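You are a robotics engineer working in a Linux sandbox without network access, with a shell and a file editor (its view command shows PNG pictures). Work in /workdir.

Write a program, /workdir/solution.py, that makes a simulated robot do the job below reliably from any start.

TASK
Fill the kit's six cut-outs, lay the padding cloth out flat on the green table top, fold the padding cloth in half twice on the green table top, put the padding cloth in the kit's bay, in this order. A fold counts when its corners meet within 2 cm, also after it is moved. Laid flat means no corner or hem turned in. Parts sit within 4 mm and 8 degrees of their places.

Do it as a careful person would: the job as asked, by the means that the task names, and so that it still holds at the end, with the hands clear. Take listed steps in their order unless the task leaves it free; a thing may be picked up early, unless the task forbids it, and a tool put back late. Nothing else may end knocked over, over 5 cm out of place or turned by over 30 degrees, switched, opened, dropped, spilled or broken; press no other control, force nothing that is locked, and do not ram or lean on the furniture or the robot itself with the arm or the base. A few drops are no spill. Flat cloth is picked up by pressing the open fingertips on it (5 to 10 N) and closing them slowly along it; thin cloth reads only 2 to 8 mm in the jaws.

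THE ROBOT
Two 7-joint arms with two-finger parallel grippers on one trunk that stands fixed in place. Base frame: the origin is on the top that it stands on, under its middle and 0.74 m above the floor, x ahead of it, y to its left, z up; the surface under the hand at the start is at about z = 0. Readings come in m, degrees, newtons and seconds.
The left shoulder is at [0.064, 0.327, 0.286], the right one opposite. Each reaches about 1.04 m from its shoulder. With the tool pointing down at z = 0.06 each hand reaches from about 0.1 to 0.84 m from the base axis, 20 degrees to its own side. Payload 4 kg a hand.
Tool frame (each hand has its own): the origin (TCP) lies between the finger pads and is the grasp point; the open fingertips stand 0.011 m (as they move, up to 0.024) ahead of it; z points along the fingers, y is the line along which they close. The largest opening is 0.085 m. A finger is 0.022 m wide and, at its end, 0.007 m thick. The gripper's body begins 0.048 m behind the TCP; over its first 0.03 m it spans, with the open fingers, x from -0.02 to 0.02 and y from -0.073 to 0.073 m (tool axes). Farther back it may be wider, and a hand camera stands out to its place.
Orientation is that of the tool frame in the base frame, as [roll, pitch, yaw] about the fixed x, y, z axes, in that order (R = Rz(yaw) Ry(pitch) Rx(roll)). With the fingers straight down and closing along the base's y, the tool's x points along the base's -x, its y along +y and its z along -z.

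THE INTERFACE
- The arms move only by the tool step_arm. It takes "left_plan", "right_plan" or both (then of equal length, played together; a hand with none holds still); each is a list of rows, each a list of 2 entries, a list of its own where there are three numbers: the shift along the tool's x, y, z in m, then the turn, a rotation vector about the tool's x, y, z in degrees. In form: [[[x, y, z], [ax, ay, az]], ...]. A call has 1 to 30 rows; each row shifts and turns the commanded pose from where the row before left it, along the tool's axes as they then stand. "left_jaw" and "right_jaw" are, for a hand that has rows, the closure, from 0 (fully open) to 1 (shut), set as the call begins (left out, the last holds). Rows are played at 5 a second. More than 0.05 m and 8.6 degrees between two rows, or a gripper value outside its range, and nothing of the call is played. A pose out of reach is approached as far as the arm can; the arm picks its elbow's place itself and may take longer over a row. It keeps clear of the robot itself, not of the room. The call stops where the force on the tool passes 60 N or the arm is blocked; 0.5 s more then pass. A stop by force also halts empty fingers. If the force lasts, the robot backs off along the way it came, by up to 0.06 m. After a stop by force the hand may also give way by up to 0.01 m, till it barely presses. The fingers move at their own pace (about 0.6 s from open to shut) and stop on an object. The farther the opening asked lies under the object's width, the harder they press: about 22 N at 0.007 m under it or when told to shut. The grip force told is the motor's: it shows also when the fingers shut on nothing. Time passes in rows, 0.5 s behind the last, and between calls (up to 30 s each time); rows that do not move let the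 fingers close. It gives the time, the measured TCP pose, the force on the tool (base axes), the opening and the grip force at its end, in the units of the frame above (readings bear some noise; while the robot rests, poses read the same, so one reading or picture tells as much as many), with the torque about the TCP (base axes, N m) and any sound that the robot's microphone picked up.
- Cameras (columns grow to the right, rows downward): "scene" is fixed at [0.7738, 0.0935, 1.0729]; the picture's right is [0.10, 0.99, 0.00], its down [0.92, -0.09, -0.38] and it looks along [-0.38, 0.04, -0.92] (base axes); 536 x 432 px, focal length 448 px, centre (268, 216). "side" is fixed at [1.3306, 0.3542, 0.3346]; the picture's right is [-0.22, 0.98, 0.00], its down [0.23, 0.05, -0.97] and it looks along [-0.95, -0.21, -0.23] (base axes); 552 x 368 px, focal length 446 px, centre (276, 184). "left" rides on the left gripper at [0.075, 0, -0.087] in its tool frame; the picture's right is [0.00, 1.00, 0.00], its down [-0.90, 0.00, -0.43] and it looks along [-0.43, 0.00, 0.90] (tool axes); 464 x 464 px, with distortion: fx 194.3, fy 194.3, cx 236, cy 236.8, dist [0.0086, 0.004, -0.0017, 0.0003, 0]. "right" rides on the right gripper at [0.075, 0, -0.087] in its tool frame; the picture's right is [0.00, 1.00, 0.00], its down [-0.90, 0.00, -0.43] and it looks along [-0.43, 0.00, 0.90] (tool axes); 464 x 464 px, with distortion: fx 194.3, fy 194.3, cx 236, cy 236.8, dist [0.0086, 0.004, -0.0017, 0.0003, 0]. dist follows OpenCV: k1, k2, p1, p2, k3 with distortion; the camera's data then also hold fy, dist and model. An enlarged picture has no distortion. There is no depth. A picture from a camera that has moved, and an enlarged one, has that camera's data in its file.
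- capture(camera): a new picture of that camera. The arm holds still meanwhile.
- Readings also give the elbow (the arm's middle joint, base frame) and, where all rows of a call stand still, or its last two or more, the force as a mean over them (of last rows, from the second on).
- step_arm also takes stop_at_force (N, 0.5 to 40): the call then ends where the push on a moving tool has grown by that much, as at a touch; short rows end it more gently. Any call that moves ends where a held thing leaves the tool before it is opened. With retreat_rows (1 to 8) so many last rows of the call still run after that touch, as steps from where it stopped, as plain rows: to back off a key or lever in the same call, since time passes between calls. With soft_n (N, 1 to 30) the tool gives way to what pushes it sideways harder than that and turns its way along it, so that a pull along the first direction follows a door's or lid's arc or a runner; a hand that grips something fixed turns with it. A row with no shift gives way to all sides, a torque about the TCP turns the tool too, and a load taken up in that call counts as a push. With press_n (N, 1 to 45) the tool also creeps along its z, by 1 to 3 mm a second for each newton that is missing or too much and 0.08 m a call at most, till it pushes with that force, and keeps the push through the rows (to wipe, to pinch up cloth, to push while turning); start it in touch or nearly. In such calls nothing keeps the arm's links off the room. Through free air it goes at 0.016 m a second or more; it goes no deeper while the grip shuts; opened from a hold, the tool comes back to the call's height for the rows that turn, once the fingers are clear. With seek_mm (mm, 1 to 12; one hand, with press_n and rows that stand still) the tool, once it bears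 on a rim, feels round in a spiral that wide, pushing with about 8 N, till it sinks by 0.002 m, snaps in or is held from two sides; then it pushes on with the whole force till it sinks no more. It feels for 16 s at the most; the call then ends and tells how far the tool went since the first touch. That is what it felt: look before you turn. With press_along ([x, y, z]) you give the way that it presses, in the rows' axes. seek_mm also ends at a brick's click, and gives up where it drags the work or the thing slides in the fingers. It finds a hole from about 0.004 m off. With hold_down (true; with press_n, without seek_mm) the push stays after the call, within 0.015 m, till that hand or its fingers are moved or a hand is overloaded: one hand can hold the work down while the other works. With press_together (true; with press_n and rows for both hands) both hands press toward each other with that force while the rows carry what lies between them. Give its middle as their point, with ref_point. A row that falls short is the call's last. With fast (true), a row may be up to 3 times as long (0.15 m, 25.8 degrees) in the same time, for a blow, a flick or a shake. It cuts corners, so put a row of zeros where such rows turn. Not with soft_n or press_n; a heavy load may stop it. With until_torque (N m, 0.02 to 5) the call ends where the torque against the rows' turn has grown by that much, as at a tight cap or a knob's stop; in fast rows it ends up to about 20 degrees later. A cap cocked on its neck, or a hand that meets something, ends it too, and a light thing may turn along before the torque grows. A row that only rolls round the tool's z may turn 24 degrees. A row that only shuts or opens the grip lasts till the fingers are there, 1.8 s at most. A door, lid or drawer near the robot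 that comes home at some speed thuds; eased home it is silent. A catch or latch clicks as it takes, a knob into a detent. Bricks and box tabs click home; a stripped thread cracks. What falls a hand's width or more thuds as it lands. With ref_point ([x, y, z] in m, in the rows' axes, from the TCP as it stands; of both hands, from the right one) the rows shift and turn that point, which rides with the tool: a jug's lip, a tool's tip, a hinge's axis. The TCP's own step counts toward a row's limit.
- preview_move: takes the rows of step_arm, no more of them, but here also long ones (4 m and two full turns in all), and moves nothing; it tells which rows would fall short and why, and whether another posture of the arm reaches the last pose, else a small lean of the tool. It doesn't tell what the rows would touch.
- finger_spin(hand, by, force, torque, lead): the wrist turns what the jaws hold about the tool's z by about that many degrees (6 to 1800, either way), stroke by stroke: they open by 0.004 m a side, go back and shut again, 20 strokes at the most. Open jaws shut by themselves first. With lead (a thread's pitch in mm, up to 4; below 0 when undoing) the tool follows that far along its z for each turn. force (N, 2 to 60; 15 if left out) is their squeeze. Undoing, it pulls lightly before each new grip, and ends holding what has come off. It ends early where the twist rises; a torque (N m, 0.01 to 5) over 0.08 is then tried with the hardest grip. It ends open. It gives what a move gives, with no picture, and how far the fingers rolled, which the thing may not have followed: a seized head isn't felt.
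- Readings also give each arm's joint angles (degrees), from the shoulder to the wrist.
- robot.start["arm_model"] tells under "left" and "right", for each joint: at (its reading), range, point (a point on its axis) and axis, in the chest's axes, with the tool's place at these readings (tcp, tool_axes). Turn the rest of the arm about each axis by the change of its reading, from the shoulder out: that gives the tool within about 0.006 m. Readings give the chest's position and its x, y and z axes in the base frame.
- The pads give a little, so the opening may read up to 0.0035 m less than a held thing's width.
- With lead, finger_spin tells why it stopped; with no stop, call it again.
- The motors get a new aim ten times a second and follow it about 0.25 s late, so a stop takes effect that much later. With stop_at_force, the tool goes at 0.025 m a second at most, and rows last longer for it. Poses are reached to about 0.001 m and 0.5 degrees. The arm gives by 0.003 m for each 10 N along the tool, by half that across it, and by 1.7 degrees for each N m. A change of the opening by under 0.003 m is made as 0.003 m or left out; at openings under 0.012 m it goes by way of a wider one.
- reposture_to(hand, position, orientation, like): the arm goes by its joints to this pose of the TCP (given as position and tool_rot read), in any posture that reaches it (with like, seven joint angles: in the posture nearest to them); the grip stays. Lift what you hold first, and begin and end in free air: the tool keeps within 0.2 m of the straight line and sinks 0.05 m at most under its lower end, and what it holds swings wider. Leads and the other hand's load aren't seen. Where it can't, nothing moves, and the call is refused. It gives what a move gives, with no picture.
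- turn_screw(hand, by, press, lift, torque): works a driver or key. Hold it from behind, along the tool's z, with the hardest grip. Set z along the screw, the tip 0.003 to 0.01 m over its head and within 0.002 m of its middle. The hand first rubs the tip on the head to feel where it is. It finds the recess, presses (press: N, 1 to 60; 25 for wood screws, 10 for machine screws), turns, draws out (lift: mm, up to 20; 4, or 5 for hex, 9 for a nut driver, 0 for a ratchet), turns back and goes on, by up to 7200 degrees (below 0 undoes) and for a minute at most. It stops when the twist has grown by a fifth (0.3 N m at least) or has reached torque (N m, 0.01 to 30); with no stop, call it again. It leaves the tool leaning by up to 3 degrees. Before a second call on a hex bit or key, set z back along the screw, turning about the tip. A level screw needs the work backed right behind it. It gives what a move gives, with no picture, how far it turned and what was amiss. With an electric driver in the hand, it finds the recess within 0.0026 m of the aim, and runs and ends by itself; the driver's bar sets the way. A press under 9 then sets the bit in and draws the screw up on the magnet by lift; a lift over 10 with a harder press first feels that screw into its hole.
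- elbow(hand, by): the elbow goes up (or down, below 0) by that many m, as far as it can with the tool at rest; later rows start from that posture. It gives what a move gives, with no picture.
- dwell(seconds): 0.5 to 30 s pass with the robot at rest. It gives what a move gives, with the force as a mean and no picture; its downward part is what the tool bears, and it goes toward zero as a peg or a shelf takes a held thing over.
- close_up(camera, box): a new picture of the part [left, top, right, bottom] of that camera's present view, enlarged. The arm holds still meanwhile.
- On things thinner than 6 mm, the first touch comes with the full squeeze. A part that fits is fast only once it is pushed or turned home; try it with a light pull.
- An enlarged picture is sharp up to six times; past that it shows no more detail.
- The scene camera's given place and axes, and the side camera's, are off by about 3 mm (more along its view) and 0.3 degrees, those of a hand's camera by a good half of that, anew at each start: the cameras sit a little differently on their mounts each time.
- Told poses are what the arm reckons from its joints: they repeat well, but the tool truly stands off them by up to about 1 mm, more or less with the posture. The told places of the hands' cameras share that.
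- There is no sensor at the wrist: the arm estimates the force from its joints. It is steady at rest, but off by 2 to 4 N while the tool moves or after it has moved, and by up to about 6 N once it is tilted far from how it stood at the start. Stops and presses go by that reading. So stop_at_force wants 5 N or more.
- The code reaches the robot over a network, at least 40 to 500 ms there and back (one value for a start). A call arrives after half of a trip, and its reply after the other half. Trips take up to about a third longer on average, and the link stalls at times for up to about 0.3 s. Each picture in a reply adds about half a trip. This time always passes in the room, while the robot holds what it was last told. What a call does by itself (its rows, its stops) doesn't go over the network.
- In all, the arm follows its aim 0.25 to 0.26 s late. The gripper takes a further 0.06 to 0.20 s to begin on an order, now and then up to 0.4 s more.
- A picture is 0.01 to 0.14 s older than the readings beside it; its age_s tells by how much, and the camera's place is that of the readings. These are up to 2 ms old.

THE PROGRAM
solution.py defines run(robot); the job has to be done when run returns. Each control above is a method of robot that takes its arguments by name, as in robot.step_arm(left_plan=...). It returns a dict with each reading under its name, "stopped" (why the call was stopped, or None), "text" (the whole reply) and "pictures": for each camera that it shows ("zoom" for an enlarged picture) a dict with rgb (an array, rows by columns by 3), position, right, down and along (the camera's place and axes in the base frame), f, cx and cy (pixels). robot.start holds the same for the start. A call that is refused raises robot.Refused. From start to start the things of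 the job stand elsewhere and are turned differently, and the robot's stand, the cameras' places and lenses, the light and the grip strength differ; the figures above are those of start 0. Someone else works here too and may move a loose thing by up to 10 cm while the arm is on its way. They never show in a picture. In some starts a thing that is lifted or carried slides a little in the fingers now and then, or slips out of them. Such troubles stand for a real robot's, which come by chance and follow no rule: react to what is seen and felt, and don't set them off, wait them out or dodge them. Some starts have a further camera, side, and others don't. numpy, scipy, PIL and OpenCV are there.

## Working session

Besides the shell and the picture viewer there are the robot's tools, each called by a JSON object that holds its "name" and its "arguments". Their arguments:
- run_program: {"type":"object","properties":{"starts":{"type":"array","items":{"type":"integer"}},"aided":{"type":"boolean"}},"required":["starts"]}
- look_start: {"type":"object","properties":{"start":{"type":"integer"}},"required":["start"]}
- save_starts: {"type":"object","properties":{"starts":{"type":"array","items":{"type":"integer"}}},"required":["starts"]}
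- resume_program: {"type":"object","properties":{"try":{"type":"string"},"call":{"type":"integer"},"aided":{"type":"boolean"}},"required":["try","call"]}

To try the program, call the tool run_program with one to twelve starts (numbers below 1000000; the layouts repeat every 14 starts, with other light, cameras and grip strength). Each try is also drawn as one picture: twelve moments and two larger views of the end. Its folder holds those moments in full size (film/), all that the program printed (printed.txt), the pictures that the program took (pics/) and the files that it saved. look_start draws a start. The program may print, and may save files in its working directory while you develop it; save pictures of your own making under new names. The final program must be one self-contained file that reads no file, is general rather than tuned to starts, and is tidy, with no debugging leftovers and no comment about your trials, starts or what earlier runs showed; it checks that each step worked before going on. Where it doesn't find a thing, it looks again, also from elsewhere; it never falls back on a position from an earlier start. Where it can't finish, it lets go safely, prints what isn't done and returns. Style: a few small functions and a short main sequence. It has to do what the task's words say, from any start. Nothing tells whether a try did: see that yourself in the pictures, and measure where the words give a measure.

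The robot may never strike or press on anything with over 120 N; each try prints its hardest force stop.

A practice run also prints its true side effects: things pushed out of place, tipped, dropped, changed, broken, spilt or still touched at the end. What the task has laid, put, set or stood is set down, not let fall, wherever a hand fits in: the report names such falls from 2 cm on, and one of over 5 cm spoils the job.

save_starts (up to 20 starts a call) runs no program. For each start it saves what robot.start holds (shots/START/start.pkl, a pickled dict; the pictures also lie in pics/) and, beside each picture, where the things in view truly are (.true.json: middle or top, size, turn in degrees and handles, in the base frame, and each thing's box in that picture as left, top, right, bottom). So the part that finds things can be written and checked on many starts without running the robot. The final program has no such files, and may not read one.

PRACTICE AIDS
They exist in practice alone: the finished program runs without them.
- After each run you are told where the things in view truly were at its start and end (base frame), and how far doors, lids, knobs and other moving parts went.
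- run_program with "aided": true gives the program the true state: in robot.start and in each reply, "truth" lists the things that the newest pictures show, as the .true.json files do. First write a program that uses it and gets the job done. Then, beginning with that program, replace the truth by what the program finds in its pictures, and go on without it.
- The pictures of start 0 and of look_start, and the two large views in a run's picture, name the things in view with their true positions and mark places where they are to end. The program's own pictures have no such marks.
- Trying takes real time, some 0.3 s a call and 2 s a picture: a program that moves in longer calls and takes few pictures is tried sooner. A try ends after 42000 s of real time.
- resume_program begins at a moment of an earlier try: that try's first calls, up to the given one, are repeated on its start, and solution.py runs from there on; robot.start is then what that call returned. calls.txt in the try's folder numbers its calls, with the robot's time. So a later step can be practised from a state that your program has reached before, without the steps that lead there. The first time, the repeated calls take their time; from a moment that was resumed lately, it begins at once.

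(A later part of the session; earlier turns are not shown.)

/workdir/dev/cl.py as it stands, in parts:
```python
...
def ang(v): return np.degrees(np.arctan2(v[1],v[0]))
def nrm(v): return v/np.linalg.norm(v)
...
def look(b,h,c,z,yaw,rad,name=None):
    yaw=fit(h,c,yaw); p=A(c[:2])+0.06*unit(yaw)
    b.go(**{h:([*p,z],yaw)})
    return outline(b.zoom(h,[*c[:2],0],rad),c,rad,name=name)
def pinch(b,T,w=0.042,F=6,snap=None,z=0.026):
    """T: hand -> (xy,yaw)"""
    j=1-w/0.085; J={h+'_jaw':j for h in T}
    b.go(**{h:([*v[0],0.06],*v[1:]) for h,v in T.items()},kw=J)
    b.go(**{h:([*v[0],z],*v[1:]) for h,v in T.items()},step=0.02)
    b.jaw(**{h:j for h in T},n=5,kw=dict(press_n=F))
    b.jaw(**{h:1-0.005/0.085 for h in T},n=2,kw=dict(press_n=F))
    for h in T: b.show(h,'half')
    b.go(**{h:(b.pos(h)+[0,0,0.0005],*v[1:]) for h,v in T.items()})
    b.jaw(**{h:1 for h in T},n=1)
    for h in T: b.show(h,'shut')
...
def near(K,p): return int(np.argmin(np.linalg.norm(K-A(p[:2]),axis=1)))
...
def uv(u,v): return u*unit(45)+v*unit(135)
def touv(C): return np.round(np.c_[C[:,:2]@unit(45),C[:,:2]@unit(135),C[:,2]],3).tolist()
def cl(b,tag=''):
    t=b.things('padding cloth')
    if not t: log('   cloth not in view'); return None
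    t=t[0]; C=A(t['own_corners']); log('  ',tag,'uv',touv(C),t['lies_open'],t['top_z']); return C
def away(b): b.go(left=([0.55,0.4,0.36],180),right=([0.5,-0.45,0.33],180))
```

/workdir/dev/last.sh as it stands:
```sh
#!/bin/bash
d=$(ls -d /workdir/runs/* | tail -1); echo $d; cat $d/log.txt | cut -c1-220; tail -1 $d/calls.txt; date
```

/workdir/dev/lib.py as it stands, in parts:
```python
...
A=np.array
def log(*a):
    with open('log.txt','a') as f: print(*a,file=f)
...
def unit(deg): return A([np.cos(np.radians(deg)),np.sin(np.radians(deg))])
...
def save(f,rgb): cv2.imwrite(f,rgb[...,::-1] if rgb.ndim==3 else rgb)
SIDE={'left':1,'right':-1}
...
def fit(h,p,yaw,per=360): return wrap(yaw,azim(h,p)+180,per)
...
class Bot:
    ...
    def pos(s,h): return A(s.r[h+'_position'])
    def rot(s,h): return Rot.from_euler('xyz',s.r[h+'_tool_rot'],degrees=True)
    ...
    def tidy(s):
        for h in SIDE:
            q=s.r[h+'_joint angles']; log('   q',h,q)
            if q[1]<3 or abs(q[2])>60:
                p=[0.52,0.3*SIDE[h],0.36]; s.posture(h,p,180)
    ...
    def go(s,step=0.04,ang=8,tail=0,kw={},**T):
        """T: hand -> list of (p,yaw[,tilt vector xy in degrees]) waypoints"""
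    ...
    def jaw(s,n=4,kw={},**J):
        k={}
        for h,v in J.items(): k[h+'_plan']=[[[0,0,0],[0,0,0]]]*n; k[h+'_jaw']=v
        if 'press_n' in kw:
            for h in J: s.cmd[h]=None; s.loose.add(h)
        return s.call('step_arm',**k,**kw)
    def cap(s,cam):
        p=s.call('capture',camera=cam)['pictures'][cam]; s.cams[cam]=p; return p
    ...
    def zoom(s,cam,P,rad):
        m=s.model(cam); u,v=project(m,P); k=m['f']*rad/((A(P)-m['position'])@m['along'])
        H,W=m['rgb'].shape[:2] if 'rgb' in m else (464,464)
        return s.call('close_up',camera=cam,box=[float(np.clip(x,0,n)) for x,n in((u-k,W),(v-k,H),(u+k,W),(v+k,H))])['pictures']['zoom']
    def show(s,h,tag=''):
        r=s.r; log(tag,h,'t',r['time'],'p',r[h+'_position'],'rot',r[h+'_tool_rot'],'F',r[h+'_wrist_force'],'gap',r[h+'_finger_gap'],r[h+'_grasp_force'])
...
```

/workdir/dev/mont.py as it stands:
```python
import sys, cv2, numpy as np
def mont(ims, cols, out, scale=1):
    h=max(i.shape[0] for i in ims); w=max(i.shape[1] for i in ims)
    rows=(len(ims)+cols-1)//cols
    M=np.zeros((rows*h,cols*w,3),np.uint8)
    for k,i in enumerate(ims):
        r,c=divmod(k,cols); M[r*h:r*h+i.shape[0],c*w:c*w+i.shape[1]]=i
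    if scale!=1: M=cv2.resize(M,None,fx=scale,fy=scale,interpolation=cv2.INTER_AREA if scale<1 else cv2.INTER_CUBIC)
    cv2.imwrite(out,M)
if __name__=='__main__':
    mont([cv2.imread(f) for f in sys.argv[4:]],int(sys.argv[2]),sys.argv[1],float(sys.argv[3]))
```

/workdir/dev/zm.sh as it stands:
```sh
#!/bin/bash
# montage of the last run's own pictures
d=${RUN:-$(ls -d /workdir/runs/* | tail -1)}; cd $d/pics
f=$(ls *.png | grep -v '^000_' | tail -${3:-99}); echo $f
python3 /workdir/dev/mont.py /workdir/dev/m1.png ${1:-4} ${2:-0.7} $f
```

View /workdir/dev/m1.png

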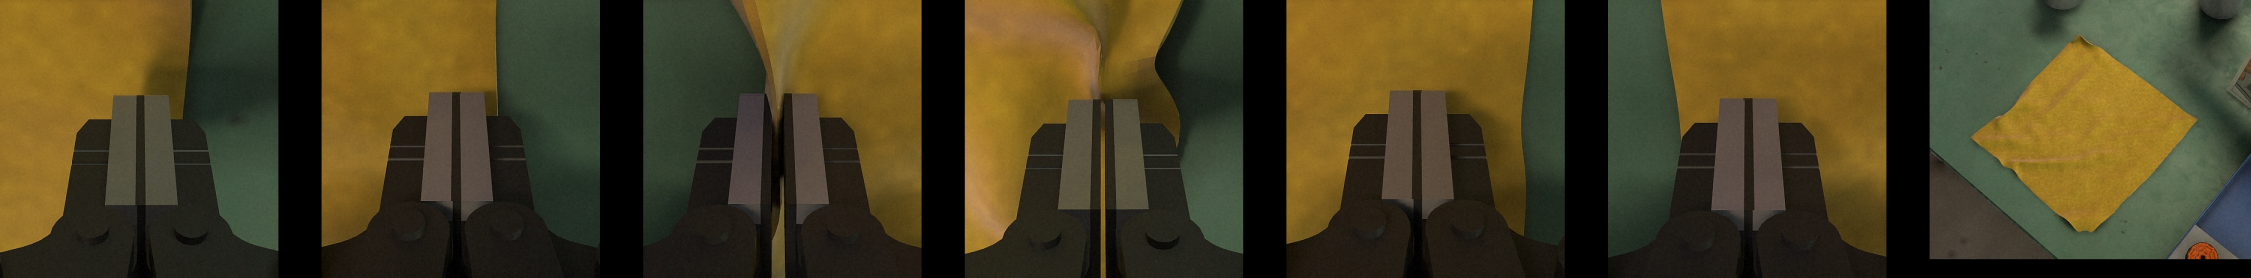

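```bash
cd /workdir && cat > solution.py <<'EOF'
import sys; sys.path.insert(0,'/workdir/dev')
from cl import *
def run(robot):
    b=Bot(robot); t=time.time(); C=cl(b)[:,:2]; c=C.mean(0); h='right'
    b.go(left=([0.5,0.5,0.35],None)); N=0
    for (i,k,f),(D,w,F,S) in zip(((0,1,0.72),(0,1,0.25),(1,2,0.3),(0,3,0.3),(2,3,0.6)),((0.037,0.03,7,3),(0.037,0.03,10,0),(0.03,0.034,7,3),(0.049,0.042,7,0),(0.026,0.026,9,3))):
        p=C[i]+(C[k]-C[i])*f; e=nrm(C[k]-C[i]); y=fit(h,p,ang(e),180)
        K=look(b,h,p,0.12,y,0.05); K=K[np.linalg.norm(K-p,axis=1)<0.04]; q=K[near(K,p)]
        K=K[np.linalg.norm(K-q,axis=1)<0.015]; q=K.mean(0); n=A([-e[1],e[0]]); n*=np.sign(n@(c-p))
        p=q+n*(D-w/2); log('test',D,w,F,S); j=1-w/0.085
        b.go(right=[([*p,0.05],y),([*p,0.026],y)],kw=dict(right_jaw=j),step=0.03)
        b.jaw(right=j,n=5,kw=dict(press_n=F)); L=[]
        for s in range(1,S+1):
            b.jaw(right=1-(w-0.004*s)/0.085,n=1,kw=dict(press_n=F)); L+=[b.r['right_finger_gap'],b.r['right_grasp_force']]
        save('t%d.png'%N,b.zoom(h,[*p,0.005],0.03)['rgb']); N+=1
        b.jaw(right=1-0.005/0.085,n=1,kw=dict(press_n=F)); log(L,b.r['right_finger_gap'],b.r['right_grasp_force'])
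        b.go(right=([*p,0.027],y)); b.jaw(right=1,n=1)
        b.go(right=([*p,0.04],y)); b.show(h,'lift')
        save('t%d.png'%N,b.zoom(h,[*p,0.015],0.03)['rgb']); N+=1
        b.go(right=([*(p+n*w/2),0.028],y)); b.jaw(right=0.5,n=1); b.go(right=([*p,0.08],y)); C=cl(b)[:,:2]
    log(time.time()-t,b.r['time'])
EOF
```

```text
(no output)
```

{"name": "resume_program", "arguments": {"try": "026_start0", "call": 186, "aided": true}}

```text
start 0: the program ran to its end; ended at 530 s after 75 calls; force stops 0; side effects: none; picture: runs/030_start0/film.png
truly, at the start (base frame, m): lashing coil middle [0.396, -0.081, 0.013], turned -134.0 degrees; small cam buckle middle [0.424, 0.202, 0.01], turned -72.0 degrees; edge guard middle [0.487, 0.149, 0.018], turned -156.0 degrees; lashing coil middle [0.497, -0.009, 0.013], turned 40.0 degrees; small cam buckle middle [0.368, 0.095, 0.01], turned 47.0 degrees; edge guard middle [0.283, 0.094, 0.018], turned -145.0 degrees; padding cloth middle [0.198, -0.143, 0.019], its own corners [[0.172, -0.244, 0.007], [0.242, -0.173, 0.002], [0.282, -0.114, 0.001], [0.143, -0.093, 0.002]], 21% lying open; green table top top [0.276, 0.163, 0.0], turned 45.0 degrees; kit's bay top [0.54, 0.365, 0.004], turned 45.0 degrees; leaflet middle [0.362, 0.521, 0.133], turned 42.0 degrees; kit tray middle [0.594, 0.311, 0.012], turned 45.0 degrees
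truly, at the end (base frame, m): lashing coil middle [0.598, 0.214, 0.029], turned -129.0 degrees; small cam buckle middle [0.649, 0.265, 0.026], turned 45.0 degrees; edge guard middle [0.697, 0.313, 0.034], turned 45.0 degrees; lashing coil middle [0.646, 0.165, 0.029], turned 40.0 degrees; small cam buckle middle [0.699, 0.216, 0.03], turned 45.0 degrees; edge guard middle [0.745, 0.266, 0.034], turned 45.0 degrees; padding cloth middle [0.332, 0.045, 0.004], its own corners [[0.313, 0.263, 0.004], [0.522, 0.055, 0.001], [0.334, -0.172, 0.001], [0.145, 0.019, 0.023]], 91% lying open; green table top top [0.276, 0.163, 0.0], turned 45.0 degrees; kit's bay top [0.54, 0.365, 0.004], turned 45.0 degrees; leaflet middle [0.362, 0.521, 0.133], turned 42.0 degrees; kit tray middle [0.594, 0.311, 0.012], turned 45.0 degrees
```

```bash
cd /workdir && bash dev/last.sh | grep -v uv | cut -c1-150; d=$(ls -d runs/* | tail -1); cd $d; python3 ../../dev/mont.py ../../dev/m1.png 5 0.55 t[02468].png t[13579].png
```

```text
/workdir/runs/030_start0
test 0.037 0.03 7 3
[0.0252, 0.5, 0.022, 1.7, 0.0179, 2.1] 0.0036 1.7
   stopped: stopped in row 1 (right hand): the held thing left the tool; the commanded pose is now the measured one
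lift right t 441.9 p [0.4561, 0.0982, 0.0364] rot [-179.6, 0.0, 134.2] F [1.1, 0.5, -1.4] gap 0.0 17.8
test 0.037 0.03 10 0
[] 0.004 0.1
lift right t 458.9 p [0.3532, 0.195, 0.0344] rot [-179.3, -0.2, 134.1] F [0.3, -0.1, -0.9] gap 0.0016 21.9
test 0.03 0.034 7 3
[0.0304, 1.4, 0.0248, 1.4, 0.0216, 1.5] 0.0032 2.9
lift right t 480.6 p [0.4653, -0.0166, 0.0372] rot [-179.8, 0.0, 50.8] F [1.8, 0.4, -1.1] gap 0.0023 22.1
test 0.049 0.042 7 0
[] 0.0064 4.2
lift right t 503.8 p [0.2975, 0.1759, 0.0363] rot [179.6, 0.1, 50.5] F [1.3, -0.1, 0.3] gap 0.0023 22.1
test 0.026 0.026 9 3
[0.0216, 1.6, 0.0175, 2.4, 0.0137, 2.0] 0.0044 2.3
lift right t 525.1 p [0.23, -0.0414, 0.038] rot [-179.7, -0.1, 134.4] F [2.0, -1.1, 0.1] gap 0.002 21.7
239.47790551185608 529.6
261 529.6 s step_arm
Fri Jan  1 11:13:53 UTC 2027
```

View /workdir/dev/m1.png

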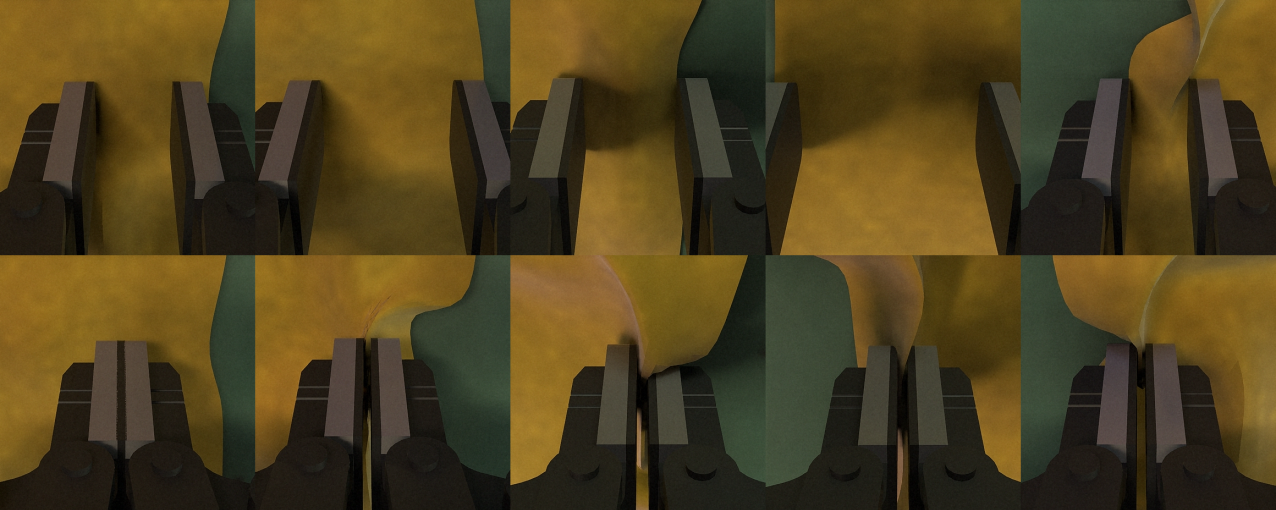

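```bash
cd /workdir && python3 - <<'EOF'
s=open('dev/cl.py').read()
s=s.replace("def pinch(b,T,w=0.042,F=6","def pinch(b,T,w=0.042,F=9")
s=s.replace("""    b.go(**{h:(b.pos(h)+[0,0,0.0005],*v[1:]) for h,v in T.items()})""","""    b.go(**{h:(b.pos(h)+[0,0,0.0022],*v[1:]) for h,v in T.items()})""")
s=s.replace("    for h in T: b.show(h,'half')\n","")
open('dev/cl.py','w').write(s)
EOF
cat > solution.py <<'EOF'
import sys; sys.path.insert(0,'/workdir/dev')
from cl import *
def run(robot):
    b=Bot(robot); t=time.time(); C=cl(b)[:,:2]; b.tidy()
    C[3]+=[-0.005,0]; D=0.03; w=0.034
    d=nrm(C[0]+C[1]-C[3]-C[2]); e=A([-d[1],d[0]]); T={}
    for h,i in(('left',3),('right',2)):
        p=C[i]+d*(D-w/2)-SIDE[h]*e*0.014; T[h]=(p,fit(h,p,ang(e),180))
    log(T)
    b.go(**{h:([*T[h][0],0.15],T[h][1]) for h in T})
    pinch(b,T,w=w)
    for h in T: b.zoom(h,[*T[h][0],0],0.05)
    C=cl(b)[:,:2]; C[1]+=[0.03,0]
    G={'left':C[0]-d*0.025-e*0.014,'right':C[1]-d*0.025+e*0.014}
    m=(T['left'][0]+T['right'][0])/2; g=(G['left']+G['right'])/2; w=np.linalg.norm(T['left'][0]-T['right'][0])/2; log(w)
    def both(W,**k): b.go(**{h:[([*(m+(g-m)*f+SIDE[h]*w*e),z],None) for f,z in W] for h in T},**k)
    both([(0.1,0.07),(0.3,0.115),(0.5,0.135)],step=0.02); cl(b)
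    b.zoom('side',[0.33,0.04,0.05],0.2)
    both([(0.7,0.115),(0.9,0.07),(1,0.035)],step=0.02); cl(b)
    log(touv(A([b.pos(h) for h in T])))
    b.zoom('side',[0.38,0.1,0.03],0.18)
    b.jaw(left=0.6,right=0.6,n=1); cl(b)
    both([(1,0.12)])
    away(b); cl(b)
    b.zoom('scene',[0.38,0.1,0.0],0.2);b.zoom('side',[0.38,0.1,0.03],0.18)
    log(time.time()-t,b.r['time'])
EOF
```

```text
(no output)
```

{"name": "resume_program", "arguments": {"try": "026_start0", "call": 186, "aided": true}}

```text
start 0: the program ran to its end; ended at 468 s after 21 calls; force stops 0; side effects: none; picture: runs/031_start0/film.png
truly, at the start (base frame, m): lashing coil middle [0.396, -0.081, 0.013], turned -134.0 degrees; small cam buckle middle [0.424, 0.202, 0.01], turned -72.0 degrees; edge guard middle [0.487, 0.149, 0.018], turned -156.0 degrees; lashing coil middle [0.497, -0.009, 0.013], turned 40.0 degrees; small cam buckle middle [0.368, 0.095, 0.01], turned 47.0 degrees; edge guard middle [0.283, 0.094, 0.018], turned -145.0 degrees; padding cloth middle [0.198, -0.143, 0.019], its own corners [[0.172, -0.244, 0.007], [0.242, -0.173, 0.002], [0.282, -0.114, 0.001], [0.143, -0.093, 0.002]], 21% lying open; green table top top [0.276, 0.163, 0.0], turned 45.0 degrees; kit's bay top [0.54, 0.365, 0.004], turned 45.0 degrees; leaflet middle [0.362, 0.521, 0.133], turned 42.0 degrees; kit tray middle [0.594, 0.311, 0.012], turned 45.0 degrees
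truly, at the end (base frame, m): lashing coil middle [0.598, 0.214, 0.029], turned -129.0 degrees; small cam buckle middle [0.649, 0.265, 0.026], turned 45.0 degrees; edge guard middle [0.697, 0.313, 0.034], turned 45.0 degrees; lashing coil middle [0.646, 0.165, 0.029], turned 40.0 degrees; small cam buckle middle [0.699, 0.216, 0.03], turned 45.0 degrees; edge guard middle [0.745, 0.266, 0.034], turned 45.0 degrees; padding cloth middle [0.379, 0.097, 0.003], its own corners [[0.304, 0.254, 0.005], [0.522, 0.046, 0.001], [0.545, 0.059, 0.015], [0.317, 0.243, 0.003]], 49% lying open; green table top top [0.276, 0.163, 0.0], turned 45.0 degrees; kit's bay top [0.54, 0.365, 0.004], turned 45.0 degrees; leaflet middle [0.362, 0.521, 0.133], turned 42.0 degrees; kit tray middle [0.594, 0.311, 0.012], turned 45.0 degrees
```

```bash
cd /workdir && bash dev/last.sh | cut -c1-180; bash dev/zm.sh 4 0.85 8
```

```text
/workdir/runs/031_start0
    uv [[0.403, -0.034, 0.004], [0.397, -0.337, 0.001], [0.113, -0.362, 0.001], [0.115, -0.069, 0.023]] 0.92 0.023
   q left [125.7, -10.1, 120.0, 74.2, 8.9, 100.5, -156.1]
   q right [-42.7, 6.4, -44.4, 84.6, 4.5, 90.7, 91.2]
{'left': (array([0.14407077, 0.03414269]), np.float64(140.55006207640542)), 'right': (array([ 0.33344973, -0.15706601]), np.float64(140.55006207640542))}
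shut left t 449.6 p [0.1438, 0.034, 0.0261] rot [179.8, -0.2, -39.2] F [-0.3, 0.3, 5.2] gap 0.002 21.9
shut right t 449.6 p [0.3344, -0.1563, 0.0259] rot [-179.9, -0.1, -39.3] F [1.9, 1.5, 4.8] gap 0.006 2.8
    uv [[0.4, -0.035, 0.004], [0.395, -0.337, 0.001], [0.127, -0.356, 0.024], [0.127, -0.087, 0.014]] 0.94 0.024
0.1345596100731768
    uv [[0.4, -0.035, 0.004], [0.395, -0.337, 0.001], [0.268, -0.35, 0.129], [0.243, -0.081, 0.122]] 0.59 0.129
    uv [[0.393, -0.035, 0.006], [0.402, -0.337, 0.001], [0.399, -0.345, 0.033], [0.371, -0.074, 0.023]] 0.48 0.033
[[0.37, -0.065, 0.036], [0.397, -0.335, 0.037]]
    uv [[0.395, -0.035, 0.007], [0.402, -0.337, 0.001], [0.412, -0.343, 0.033], [0.385, -0.063, 0.027]] 0.49 0.033
    uv [[0.395, -0.035, 0.005], [0.402, -0.337, 0.001], [0.427, -0.344, 0.015], [0.396, -0.052, 0.003]] 0.49 0.017
105.48820972442627 465.8
207 467.4 s close_up
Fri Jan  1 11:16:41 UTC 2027
256_zoom.png 257_zoom.png 259_side.png 260_zoom.png 262_zoom.png 266_scene.png 267_zoom.png 268_zoom.png
```

View /workdir/dev/m1.png

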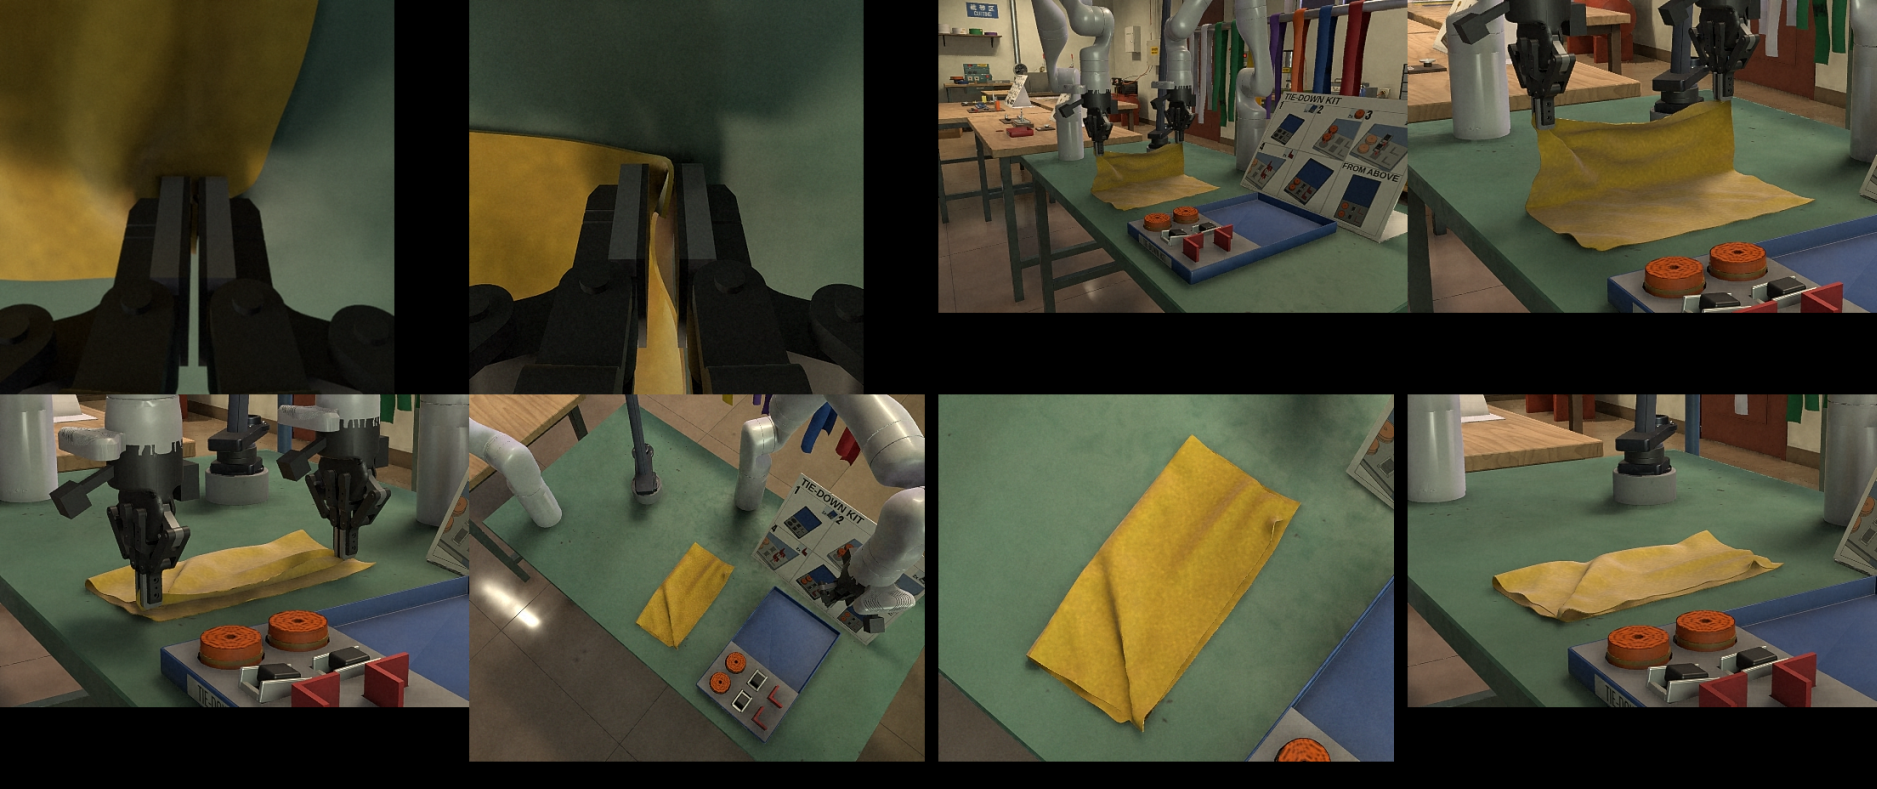

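```bash
cd /workdir && python3 -c "
import pickle
s=pickle.load(open('shots/0/start.pkl','rb'))
for h in('left','right'):
  m=s['arm_model'][h]; print(type(m), m if len(str(m))<1500 else str(m)[:1500])
"
```

```text
<class 'dict'> {'at': [123.55, -44.53, 71.93, 92.61, 42.68, 100.61, 131.52], 'range': [[-175.0, 175.0], [-126.0, 126.0], [-175.0, 175.0], [2.0, 145.0], [-175.0, 175.0], [-117.0, 117.0], [-175.0, 175.0]], 'point': [[0.06, 0.33, -0.1283], [0.0645, 0.327, 0.0], [0.1513, 0.4465, 0.15], [0.2288, 0.5669, 0.3042], [0.3606, 0.4111, 0.347], [0.4296, 0.333, 0.3666], [0.4294, 0.3328, 0.1991]], 'axis': [[0.0, 0.0, -1.0], [0.8334, -0.5527, 0.0], [0.3876, 0.5844, 0.7129], [0.6331, 0.3934, -0.6667], [0.6517, -0.7356, 0.1848], [0.7486, 0.6631, -0.0005], [0.0, -0.0008, -1.0]], 'slides': [False, False, False, False, False, False, False], 'tcp': [0.4294, 0.3326, 0.0571], 'tool_axes': [[-1.0, -0.0002, 0.0], [-0.0002, 1.0, -0.0008], [0.0, -0.0008, -1.0]]}
<class 'dict'> {'at': [16.66, 23.22, -23.02, 79.66, 9.06, 78.93, 140.24], 'range': [[-175.0, 175.0], [-126.0, 126.0], [-175.0, 175.0], [2.0, 145.0], [-175.0, 175.0], [-117.0, 117.0], [-175.0, 175.0]], 'point': [[0.06, -0.33, -0.1283], [0.0615, -0.3351, 0.0], [0.1428, -0.3175, 0.1934], [0.2184, -0.2887, 0.3877], [0.3718, -0.153, 0.3487], [0.4517, -0.0864, 0.3284], [0.4516, -0.0863, 0.1609]], 'axis': [[0.0, 0.0, 1.0], [-0.2866, 0.958, 0.0], [-0.3777, -0.113, -0.919], [-0.6081, 0.7788, 0.1541], [-0.7547, -0.6273, 0.1919], [-0.6393, 0.769, -0.0004], [-0.0004, 0.0002, 1.0]], 'slides': [False, False, False, False, False, False, False], 'tcp': [0.4517, -0.0864, 0.0189], 'tool_axes': [[-1.0, 0.0003, -0.0004], [0.0003, 1.0, -0.0002], [0.0004, -0.0002, -1.0]]}
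```

```bash
cd /workdir && cat > solution.py <<'EOF'
import sys; sys.path.insert(0,'/workdir/dev')
from cl import *
def run(robot):
    b=Bot(robot); t=time.time(); b.tidy()
    b.go(left=([0.42,0.2,0.15],270),right=([0.42,-0.1,0.15],90))
    k=dict(left_plan=[[b.rot('left').inv().apply([0,-0.01,0]).tolist(),[0,0,0]]]*13,right_plan=[[b.rot('right').inv().apply([0,0.01,0]).tolist(),[0,0,0]]]*13)
    t=time.time(); r=robot.preview_move(**k); log(time.time()-t,{a:v for a,v in r.items()})
    for d in(0.14,0.13,0.12,0.11,0.10):
        b.go(left=([0.42,0.05+d/2,0.15],270),right=([0.42,0.05-d/2,0.15],90),step=0.02); log(d,b.pos('left'),b.pos('right'))
    b.zoom('side',[0.42,0.05,0.3],0.25)
    b.go(left=([0.42,0.2,0.15],270),right=([0.42,-0.1,0.15],90))
    b.go(left=([*uv(0.42,-0.33),0.15],225),right=([*uv(0.24,-0.33),0.15],60)); log(b.r['right_joint angles'])
    b.go(left=([*uv(0.39,-0.33),0.15],225),right=([*uv(0.27,-0.33),0.15],45)); log(b.r['right_joint angles'],b.r['left_joint angles'])
    b.go(left=([*uv(0.39,-0.06),0.15],225),right=([*uv(0.27,-0.06),0.15],45),step=0.025); log(b.r['right_joint angles'],b.r['left_joint angles'],b.r['right_tool_rot'],b.r['right_elbow'])
    b.cap('scene')
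EOF
```

```text
(no output)
```

{"name": "resume_program", "arguments": {"try": "031_start0", "call": 207, "aided": true}}

```text
start 0: the program ran to its end; ended at 491 s after 14 calls; force stops 0; side effects: none; picture: runs/032_start0/film.png
truly, at the start (base frame, m): lashing coil middle [0.396, -0.081, 0.013], turned -134.0 degrees; small cam buckle middle [0.424, 0.202, 0.01], turned -72.0 degrees; edge guard middle [0.487, 0.149, 0.018], turned -156.0 degrees; lashing coil middle [0.497, -0.009, 0.013], turned 40.0 degrees; small cam buckle middle [0.368, 0.095, 0.01], turned 47.0 degrees; edge guard middle [0.283, 0.094, 0.018], turned -145.0 degrees; padding cloth middle [0.198, -0.143, 0.019], its own corners [[0.172, -0.244, 0.007], [0.242, -0.173, 0.002], [0.282, -0.114, 0.001], [0.143, -0.093, 0.002]], 21% lying open; green table top top [0.276, 0.163, 0.0], turned 45.0 degrees; kit's bay top [0.54, 0.365, 0.004], turned 45.0 degrees; leaflet middle [0.362, 0.521, 0.133], turned 42.0 degrees; kit tray middle [0.594, 0.311, 0.012], turned 45.0 degrees
truly, at the end (base frame, m): lashing coil middle [0.598, 0.214, 0.029], turned -129.0 degrees; small cam buckle middle [0.649, 0.265, 0.026], turned 45.0 degrees; edge guard middle [0.697, 0.313, 0.034], turned 45.0 degrees; lashing coil middle [0.646, 0.165, 0.029], turned 40.0 degrees; small cam buckle middle [0.699, 0.216, 0.03], turned 45.0 degrees; edge guard middle [0.745, 0.266, 0.034], turned 45.0 degrees; padding cloth middle [0.379, 0.097, 0.003], its own corners [[0.304, 0.254, 0.005], [0.522, 0.046, 0.001], [0.545, 0.059, 0.015], [0.317, 0.243, 0.003]], 49% lying open; green table top top [0.276, 0.163, 0.0], turned 45.0 degrees; kit's bay top [0.54, 0.365, 0.004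], turned 45.0 degrees; leaflet middle [0.362, 0.521, 0.133], turned 42.0 degrees; kit tray middle [0.594, 0.311, 0.012], turned 45.0 degrees
```

```bash
cd /workdir && d=$(ls -d runs/* | tail -1); cat $d/log.txt | cut -c1-1500; bash dev/zm.sh 4 0.85 2
```

```text
   q left [-10.1, 25.2, -3.2, 64.1, 1.3, 90.4, 7.4]
   q right [-40.8, 24.6, -40.1, 76.6, 15.6, 84.2, 1.5]
0.5042824745178223 {'stopped': None, 'text': 'left hand would fall short: row 10 (row 10: the arm would meet the other arm; short by 0.007 m and 0.0 degrees; another posture of the arm reaches the last pose)', 'left hand would fall short': 'row 10 (row 10: the arm would meet the other arm; short by 0.007 m and 0.0 degrees; another posture of the arm reaches the last pose)', 'truth': [{'name': 'lashing coil', 'centre': [0.598, 0.214, 0.029], 'size': [0.055, 0.055, 0.025], 'yaw': -129.0, 'tilt': 0, 'foot_top_z': [0.016, 0.041]}, {'name': 'small cam buckle', 'centre': [0.649, 0.265, 0.026], 'size': [0.034, 0.048, 0.02], 'yaw': 45.0, 'tilt': 0, 'foot_top_z': [0.016, 0.036]}, {'name': 'edge guard', 'centre': [0.697, 0.313, 0.034], 'size': [0.04, 0.04, 0.035], 'yaw': 45.0, 'tilt': 0, 'foot_top_z': [0.016, 0.051]}, {'name': 'lashing coil', 'centre': [0.646, 0.165, 0.029], 'size': [0.055, 0.055, 0.025], 'yaw': 40.0, 'tilt': 0, 'foot_top_z': [0.016, 0.041]}, {'name': 'small cam buckle', 'centre': [0.699, 0.216, 0.03], 'size': [0.034, 0.048, 0.02], 'yaw': 45.0, 'tilt': 10, 'foot_top_z': [0.016, 0.044]}, {'name': 'edge guard', 'centre': [0.745, 0.266, 0.034], 'size': [0.04, 0.04, 0.035], 'yaw': 45.0, 'tilt': 0, 'foot_top_z': [0.016, 0.051]}, {'name': 'padding cloth', 'centre': [0.379, 0.097, 0.003], 'corners': [[0.545, 0.059, 0.015], [0.304, 0.254, 0.005], [0.211, 0.14, 0.013], [0.452, -0.057, 0.001]], 'top_z': 0.017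, 'own_corners': [[0.304, 0.254, 0.005], [0.522, 0.046, 0.001], [0.545,
0.14 [0.4204 0.1188 0.1495] [ 0.4199 -0.022   0.1495]
0.13 [0.4208 0.1146 0.1499] [ 0.4195 -0.0168  0.1495]
0.12 [0.4207 0.11   0.1496] [ 0.4199 -0.0117  0.1494]
0.11 [0.4209 0.1045 0.1495] [ 0.4194 -0.0069  0.1495]
0.1 [0.4213 0.1018 0.1494] [ 0.4208 -0.0041  0.1491]
[44.7, 27.3, 10.1, 102.6, -5.7, 50.9, -152.0]
[46.4, 30.9, 12.4, 96.6, -7.7, 53.9, -166.3] [3.8, 52.1, -58.3, 79.7, 44.6, 72.9, -110.1]
[100.0, 43.8, 53.0, 88.3, -36.8, 67.1, -174.7] [-36.2, 30.4, -77.1, 128.2, 39.2, 51.6, -110.9] [-179.8, -0.4, -135.1] [0.0171, -0.0381, 0.586]
279_zoom.png 284_scene.png
```

View /workdir/dev/m1.png

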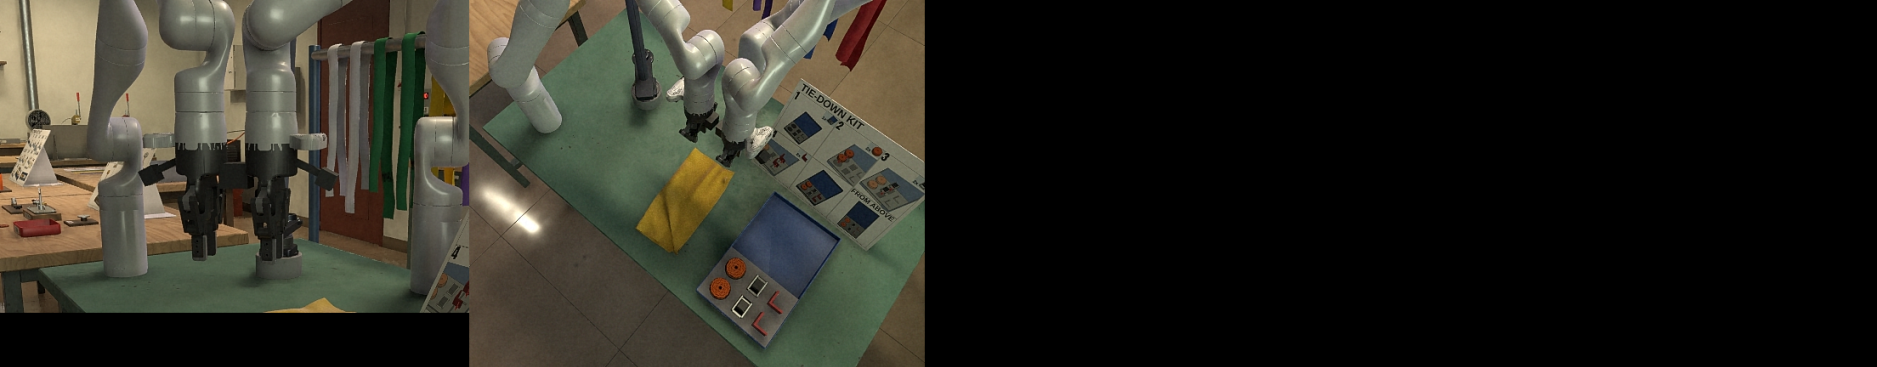

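```bash
cd /workdir && cat > solution.py <<'EOF'
import sys; sys.path.insert(0,'/workdir/dev')
from cl import *
def run(robot):
    b=Bot(robot); t=time.time(); b.tidy()
    K=look(b,'left',uv(0.33,-0.2),0.28,225,0.2,'k1.png'); cl(b)
    (cx,cy),(a1,a2),an=cv2.minAreaRect(K.astype(np.float32)); c=A([cx,cy])
    d=unit(an if a1>a2 else an+90); d*=np.sign(d@unit(135)); e=A([d[1],-d[0]]); log(c,a1,a2,ang(d))
    s=(K-c)@d; r=(K-c)@e; D=0.038; w=0.042; T={}; G={}
    end=s<-0.1; mid=(r[end].max()+r[end].min())/2; far=s>0.1; mid2=(r[far].max()+r[far].min())/2
    for h in SIDE:
        o=SIDE[h]*0.058
        p=c+(mid+o)*e+(s[abs(r-mid-o)<0.008].min()+D-w/2)*d; T[h]=(p,ang(e)+(180 if h=='left' else 0))
        G[h]=c+(mid2+o)*e+(s[abs(r-mid2-o)<0.008].max()-0.034)*d
    log(T,G)
    b.go(**{h:([*(T[h][0]+SIDE[h]*0.05*e),0.15],T[h][1]) for h in T})
    pinch(b,T,w=w)
    for h in T: b.zoom(h,[*T[h][0],0],0.05)
    cl(b)
    def both(W,**k): b.go(**{h:[([*(T[h][0]+(G[h]-T[h][0])*f),z],None,(0,0)) for f,z in W] for h in T},**k)
    both([(0.1,0.07),(0.3,0.115),(0.5,0.135)],step=0.02); cl(b)
    b.zoom('side',[0.38,0.1,0.05],0.2)
    both([(0.7,0.115),(0.9,0.07),(1,0.036)],step=0.02); cl(b)
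    log(touv(A([b.pos(h) for h in T])))
    b.jaw(left=0.55,right=0.55,n=1); cl(b)
    both([(1,0.12)])
    b.go(right=([0.4,-0.2,0.3],90)); away(b); cl(b)
    b.zoom('scene',[0.33,0.16,0.0],0.14);b.zoom('side',[0.33,0.16,0.02],0.12)
    log(time.time()-t,b.r['time'])
EOF
```

```text
(no output)
```

{"name": "resume_program", "arguments": {"try": "031_start0", "call": 207, "aided": true}}

```text
start 0: the program ran to its end; ended at 507 s after 22 calls; force stops 0; side effects: none; picture: runs/033_start0/film.png
truly, at the start (base frame, m): lashing coil middle [0.396, -0.081, 0.013], turned -134.0 degrees; small cam buckle middle [0.424, 0.202, 0.01], turned -72.0 degrees; edge guard middle [0.487, 0.149, 0.018], turned -156.0 degrees; lashing coil middle [0.497, -0.009, 0.013], turned 40.0 degrees; small cam buckle middle [0.368, 0.095, 0.01], turned 47.0 degrees; edge guard middle [0.283, 0.094, 0.018], turned -145.0 degrees; padding cloth middle [0.198, -0.143, 0.019], its own corners [[0.172, -0.244, 0.007], [0.242, -0.173, 0.002], [0.282, -0.114, 0.001], [0.143, -0.093, 0.002]], 21% lying open; green table top top [0.276, 0.163, 0.0], turned 45.0 degrees; kit's bay top [0.54, 0.365, 0.004], turned 45.0 degrees; leaflet middle [0.362, 0.521, 0.133], turned 42.0 degrees; kit tray middle [0.594, 0.311, 0.012], turned 45.0 degrees
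truly, at the end (base frame, m): lashing coil middle [0.598, 0.214, 0.029], turned -129.0 degrees; small cam buckle middle [0.649, 0.265, 0.026], turned 45.0 degrees; edge guard middle [0.697, 0.313, 0.034], turned 45.0 degrees; lashing coil middle [0.646, 0.165, 0.029], turned 40.0 degrees; small cam buckle middle [0.699, 0.216, 0.03], turned 45.0 degrees; edge guard middle [0.745, 0.266, 0.034], turned 45.0 degrees; padding cloth middle [0.317, 0.144, 0.006], its own corners [[0.318, 0.247, 0.004], [0.307, 0.21, 0.017], [0.294, 0.258, 0.011], [0.331, 0.239, 0.002]], 25% lying open; green table top top [0.276, 0.163, 0.0], turned 45.0 degrees; kit's bay top [0.54, 0.365, 0.004], turned 45.0 degrees; leaflet middle [0.362, 0.521, 0.133], turned 42.0 degrees; kit tray middle [0.594, 0.311, 0.012], turned 45.0 degrees
```

```bash
cd /workdir && bash dev/last.sh | cut -c1-180; bash dev/zm.sh 4 0.85 7
```

```text
/workdir/runs/033_start0
   q left [-10.1, 25.2, -3.2, 64.1, 1.3, 90.4, 7.4]
   q right [-40.8, 24.6, -40.1, 76.6, 15.6, 84.2, 1.5]
    uv [[0.395, -0.035, 0.005], [0.402, -0.337, 0.001], [0.427, -0.344, 0.015], [0.396, -0.052, 0.003]] 0.49 0.017
[0.37855601 0.09426093] 0.16136324405670166 0.32453787326812744 139.9783592224121
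{'left': (array([0.52619814, 0.04925105]), np.float64(229.9783592224121)), 'right': (array([ 0.45369891, -0.04134345]), np.float64(49.97835922241211))} {'left': array([0.32055616, 
shut left t 486.6 p [0.5282, 0.0476, 0.0273] rot [-179.8, -0.1, 50.1] F [0.3, 0.5, 6.7] gap 0.0036 22.3
shut right t 486.6 p [0.4548, -0.0433, 0.0269] rot [179.7, -0.1, -130.0] F [2.7, 0.3, 5.0] gap 0.0029 21.8
    uv [[0.397, -0.054, 0.005], [0.395, -0.342, 0.001], [0.425, -0.339, 0.007], [0.401, -0.071, 0.002]] 0.46 0.019
    uv [[0.398, -0.053, 0.005], [0.382, -0.204, 0.105], [0.413, -0.201, 0.111], [0.401, -0.071, 0.002]] 0.3 0.126
    uv [[0.398, -0.049, 0.001], [0.37, -0.076, 0.011], [0.4, -0.072, 0.017], [0.402, -0.064, 0.003]] 0.23 0.032
[[0.382, -0.073, 0.036], [0.266, -0.08, 0.036]]
    uv [[0.4, -0.05, 0.004], [0.366, -0.079, 0.023], [0.395, -0.064, 0.04], [0.403, -0.065, 0.002]] 0.24 0.04
    uv [[0.4, -0.05, 0.004], [0.366, -0.069, 0.017], [0.39, -0.025, 0.011], [0.403, -0.065, 0.002]] 0.25 0.038
113.08534979820251 505.4
229 507.0 s close_up
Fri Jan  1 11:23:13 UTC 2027
280_zoom.png 281_zoom.png 283_side.png 284_zoom.png 291_scene.png 292_zoom.png 293_zoom.png
```

View /workdir/dev/m1.png

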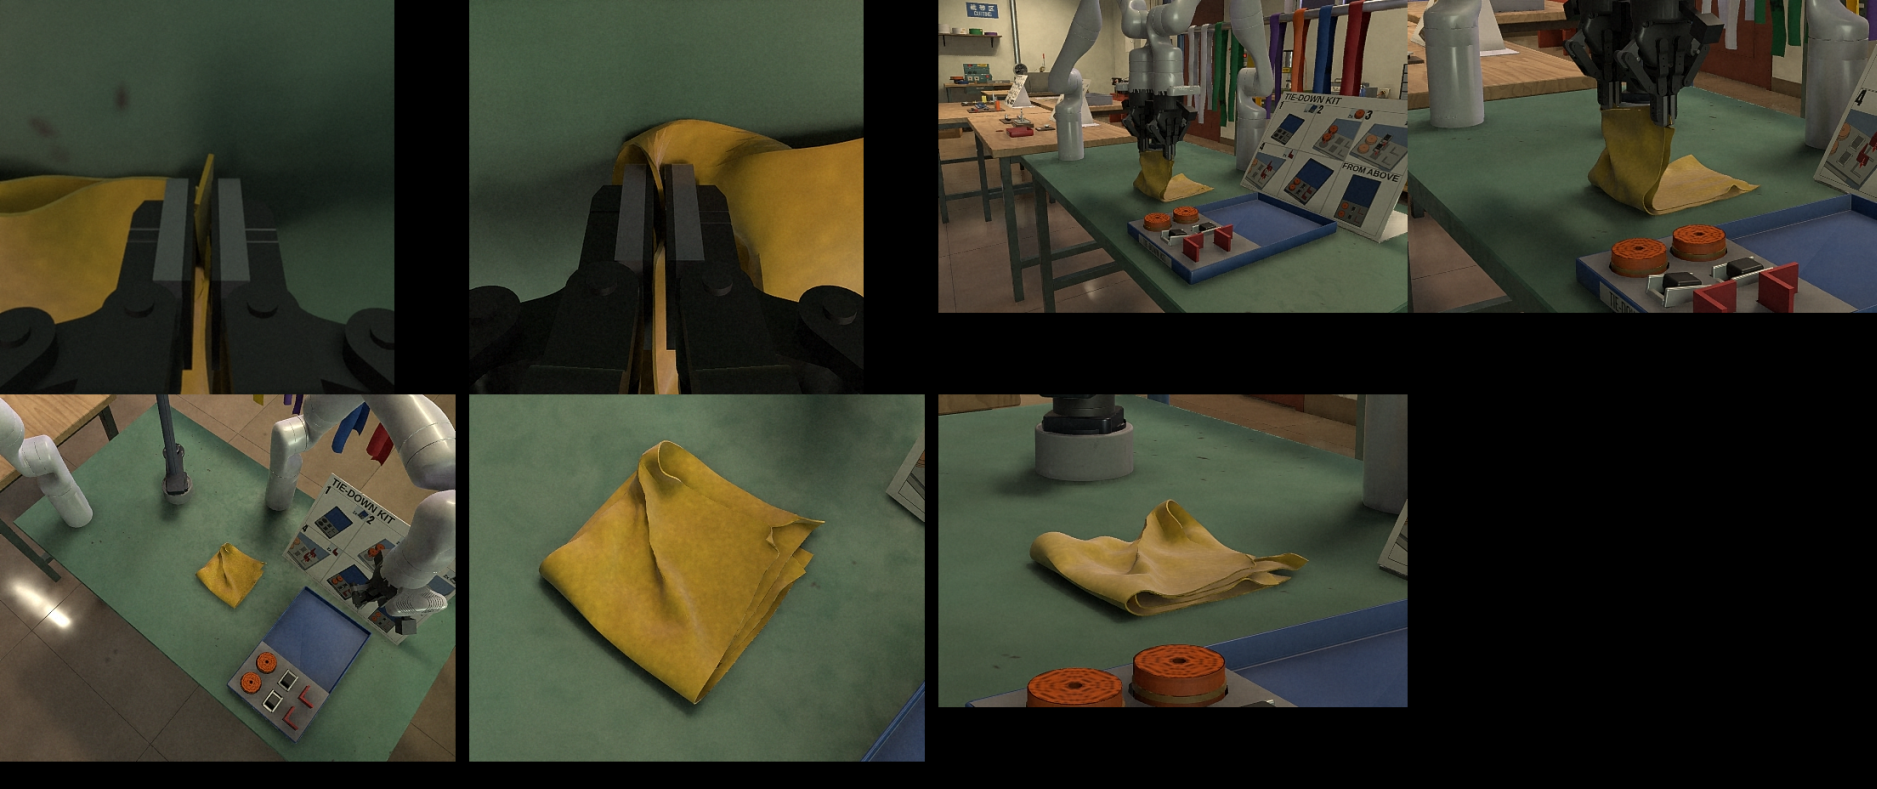

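```bash
cd /workdir && cat >> dev/cl.py <<'EOF'
def tipat(p,z,tilt):
    """TCP position that puts the shut fingertips at (p,z) with the given tilt vector"""
    R=Rot.from_rotvec([-tilt[1],tilt[0],0],degrees=True); return A([*p,z])+R.apply([0,0,0.0235])
EOF
cat > solution.py <<'EOF'
import sys; sys.path.insert(0,'/workdir/dev')
from cl import *
def run(robot):
    b=Bot(robot); t=time.time(); b.tidy()
    K=look(b,'left',uv(0.33,-0.2),0.28,225,0.2,'k1.png'); C0=cl(b)
    (cx,cy),(a1,a2),an=cv2.minAreaRect(K.astype(np.float32)); c=A([cx,cy])
    d=unit(an if a1>a2 else an+90); d*=-np.sign(d@unit(135)); e=A([-d[1],d[0]]); log(c,a1,a2,ang(d))
    s=(K-c)@d; r=(K-c)@e; D=0.034; w=0.038; T={}; G={}
    end=s<-0.1; mid=(r[end].max()+r[end].min())/2; far=s>0.1; mid2=(r[far].max()+r[far].min())/2
    for h in SIDE:
        o=SIDE[h]*0.058
        p=c+(mid+o)*e+(s[abs(r-mid-o)<0.008].min()+D-w/2)*d; T[h]=(p,ang(e)+(180 if h=='left' else 0),(0,0))
        G[h]=c+(mid2+o)*e+(s[abs(r-mid2-o)<0.008].max()-D)*d
    log(T,G)
    b.go(**{h:([*(T[h][0]+SIDE[h]*0.05*e),0.15],T[h][1]+10) for h in T})
    pinch(b,T,w=w)
    for h in T: b.zoom(h,[*T[h][0],0],0.05)
    cl(b)
    def both(W,**k): b.go(**{h:[(tipat(T[h][0]+(G[h]-T[h][0])*f,z,d*a*k2),None,d*a*k2) for f,z,a in W] for h,k2 in(('left',0.7),('right',1))},**k)
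    both([(0.1,0.045,0),(0.3,0.09,0),(0.5,0.11,10)],step=0.02); C=cl(b)
    for h in T: G[h]=G[h]+(C[1]-C0[1])[:2]; b.cap(h)
    both([(0.7,0.09,25),(0.9,0.05,40),(1,0.022,50)],step=0.02); cl(b)
    b.zoom('side',[0.47,0.0,0.03],0.15)
    b.jaw(left=0.75,right=0.75,n=1); cl(b)
    both([(1.2,0.06,50)],step=0.02); both([(1.2,0.15,20)])
    b.go(right=([0.4,-0.25,0.3],90)); away(b); cl(b)
    b.zoom('scene',[0.43,0.04,0.0],0.14);b.zoom('side',[0.43,0.04,0.02],0.12)
    log(time.time()-t,b.r['time'])
EOF
```

```text
(no output)
```

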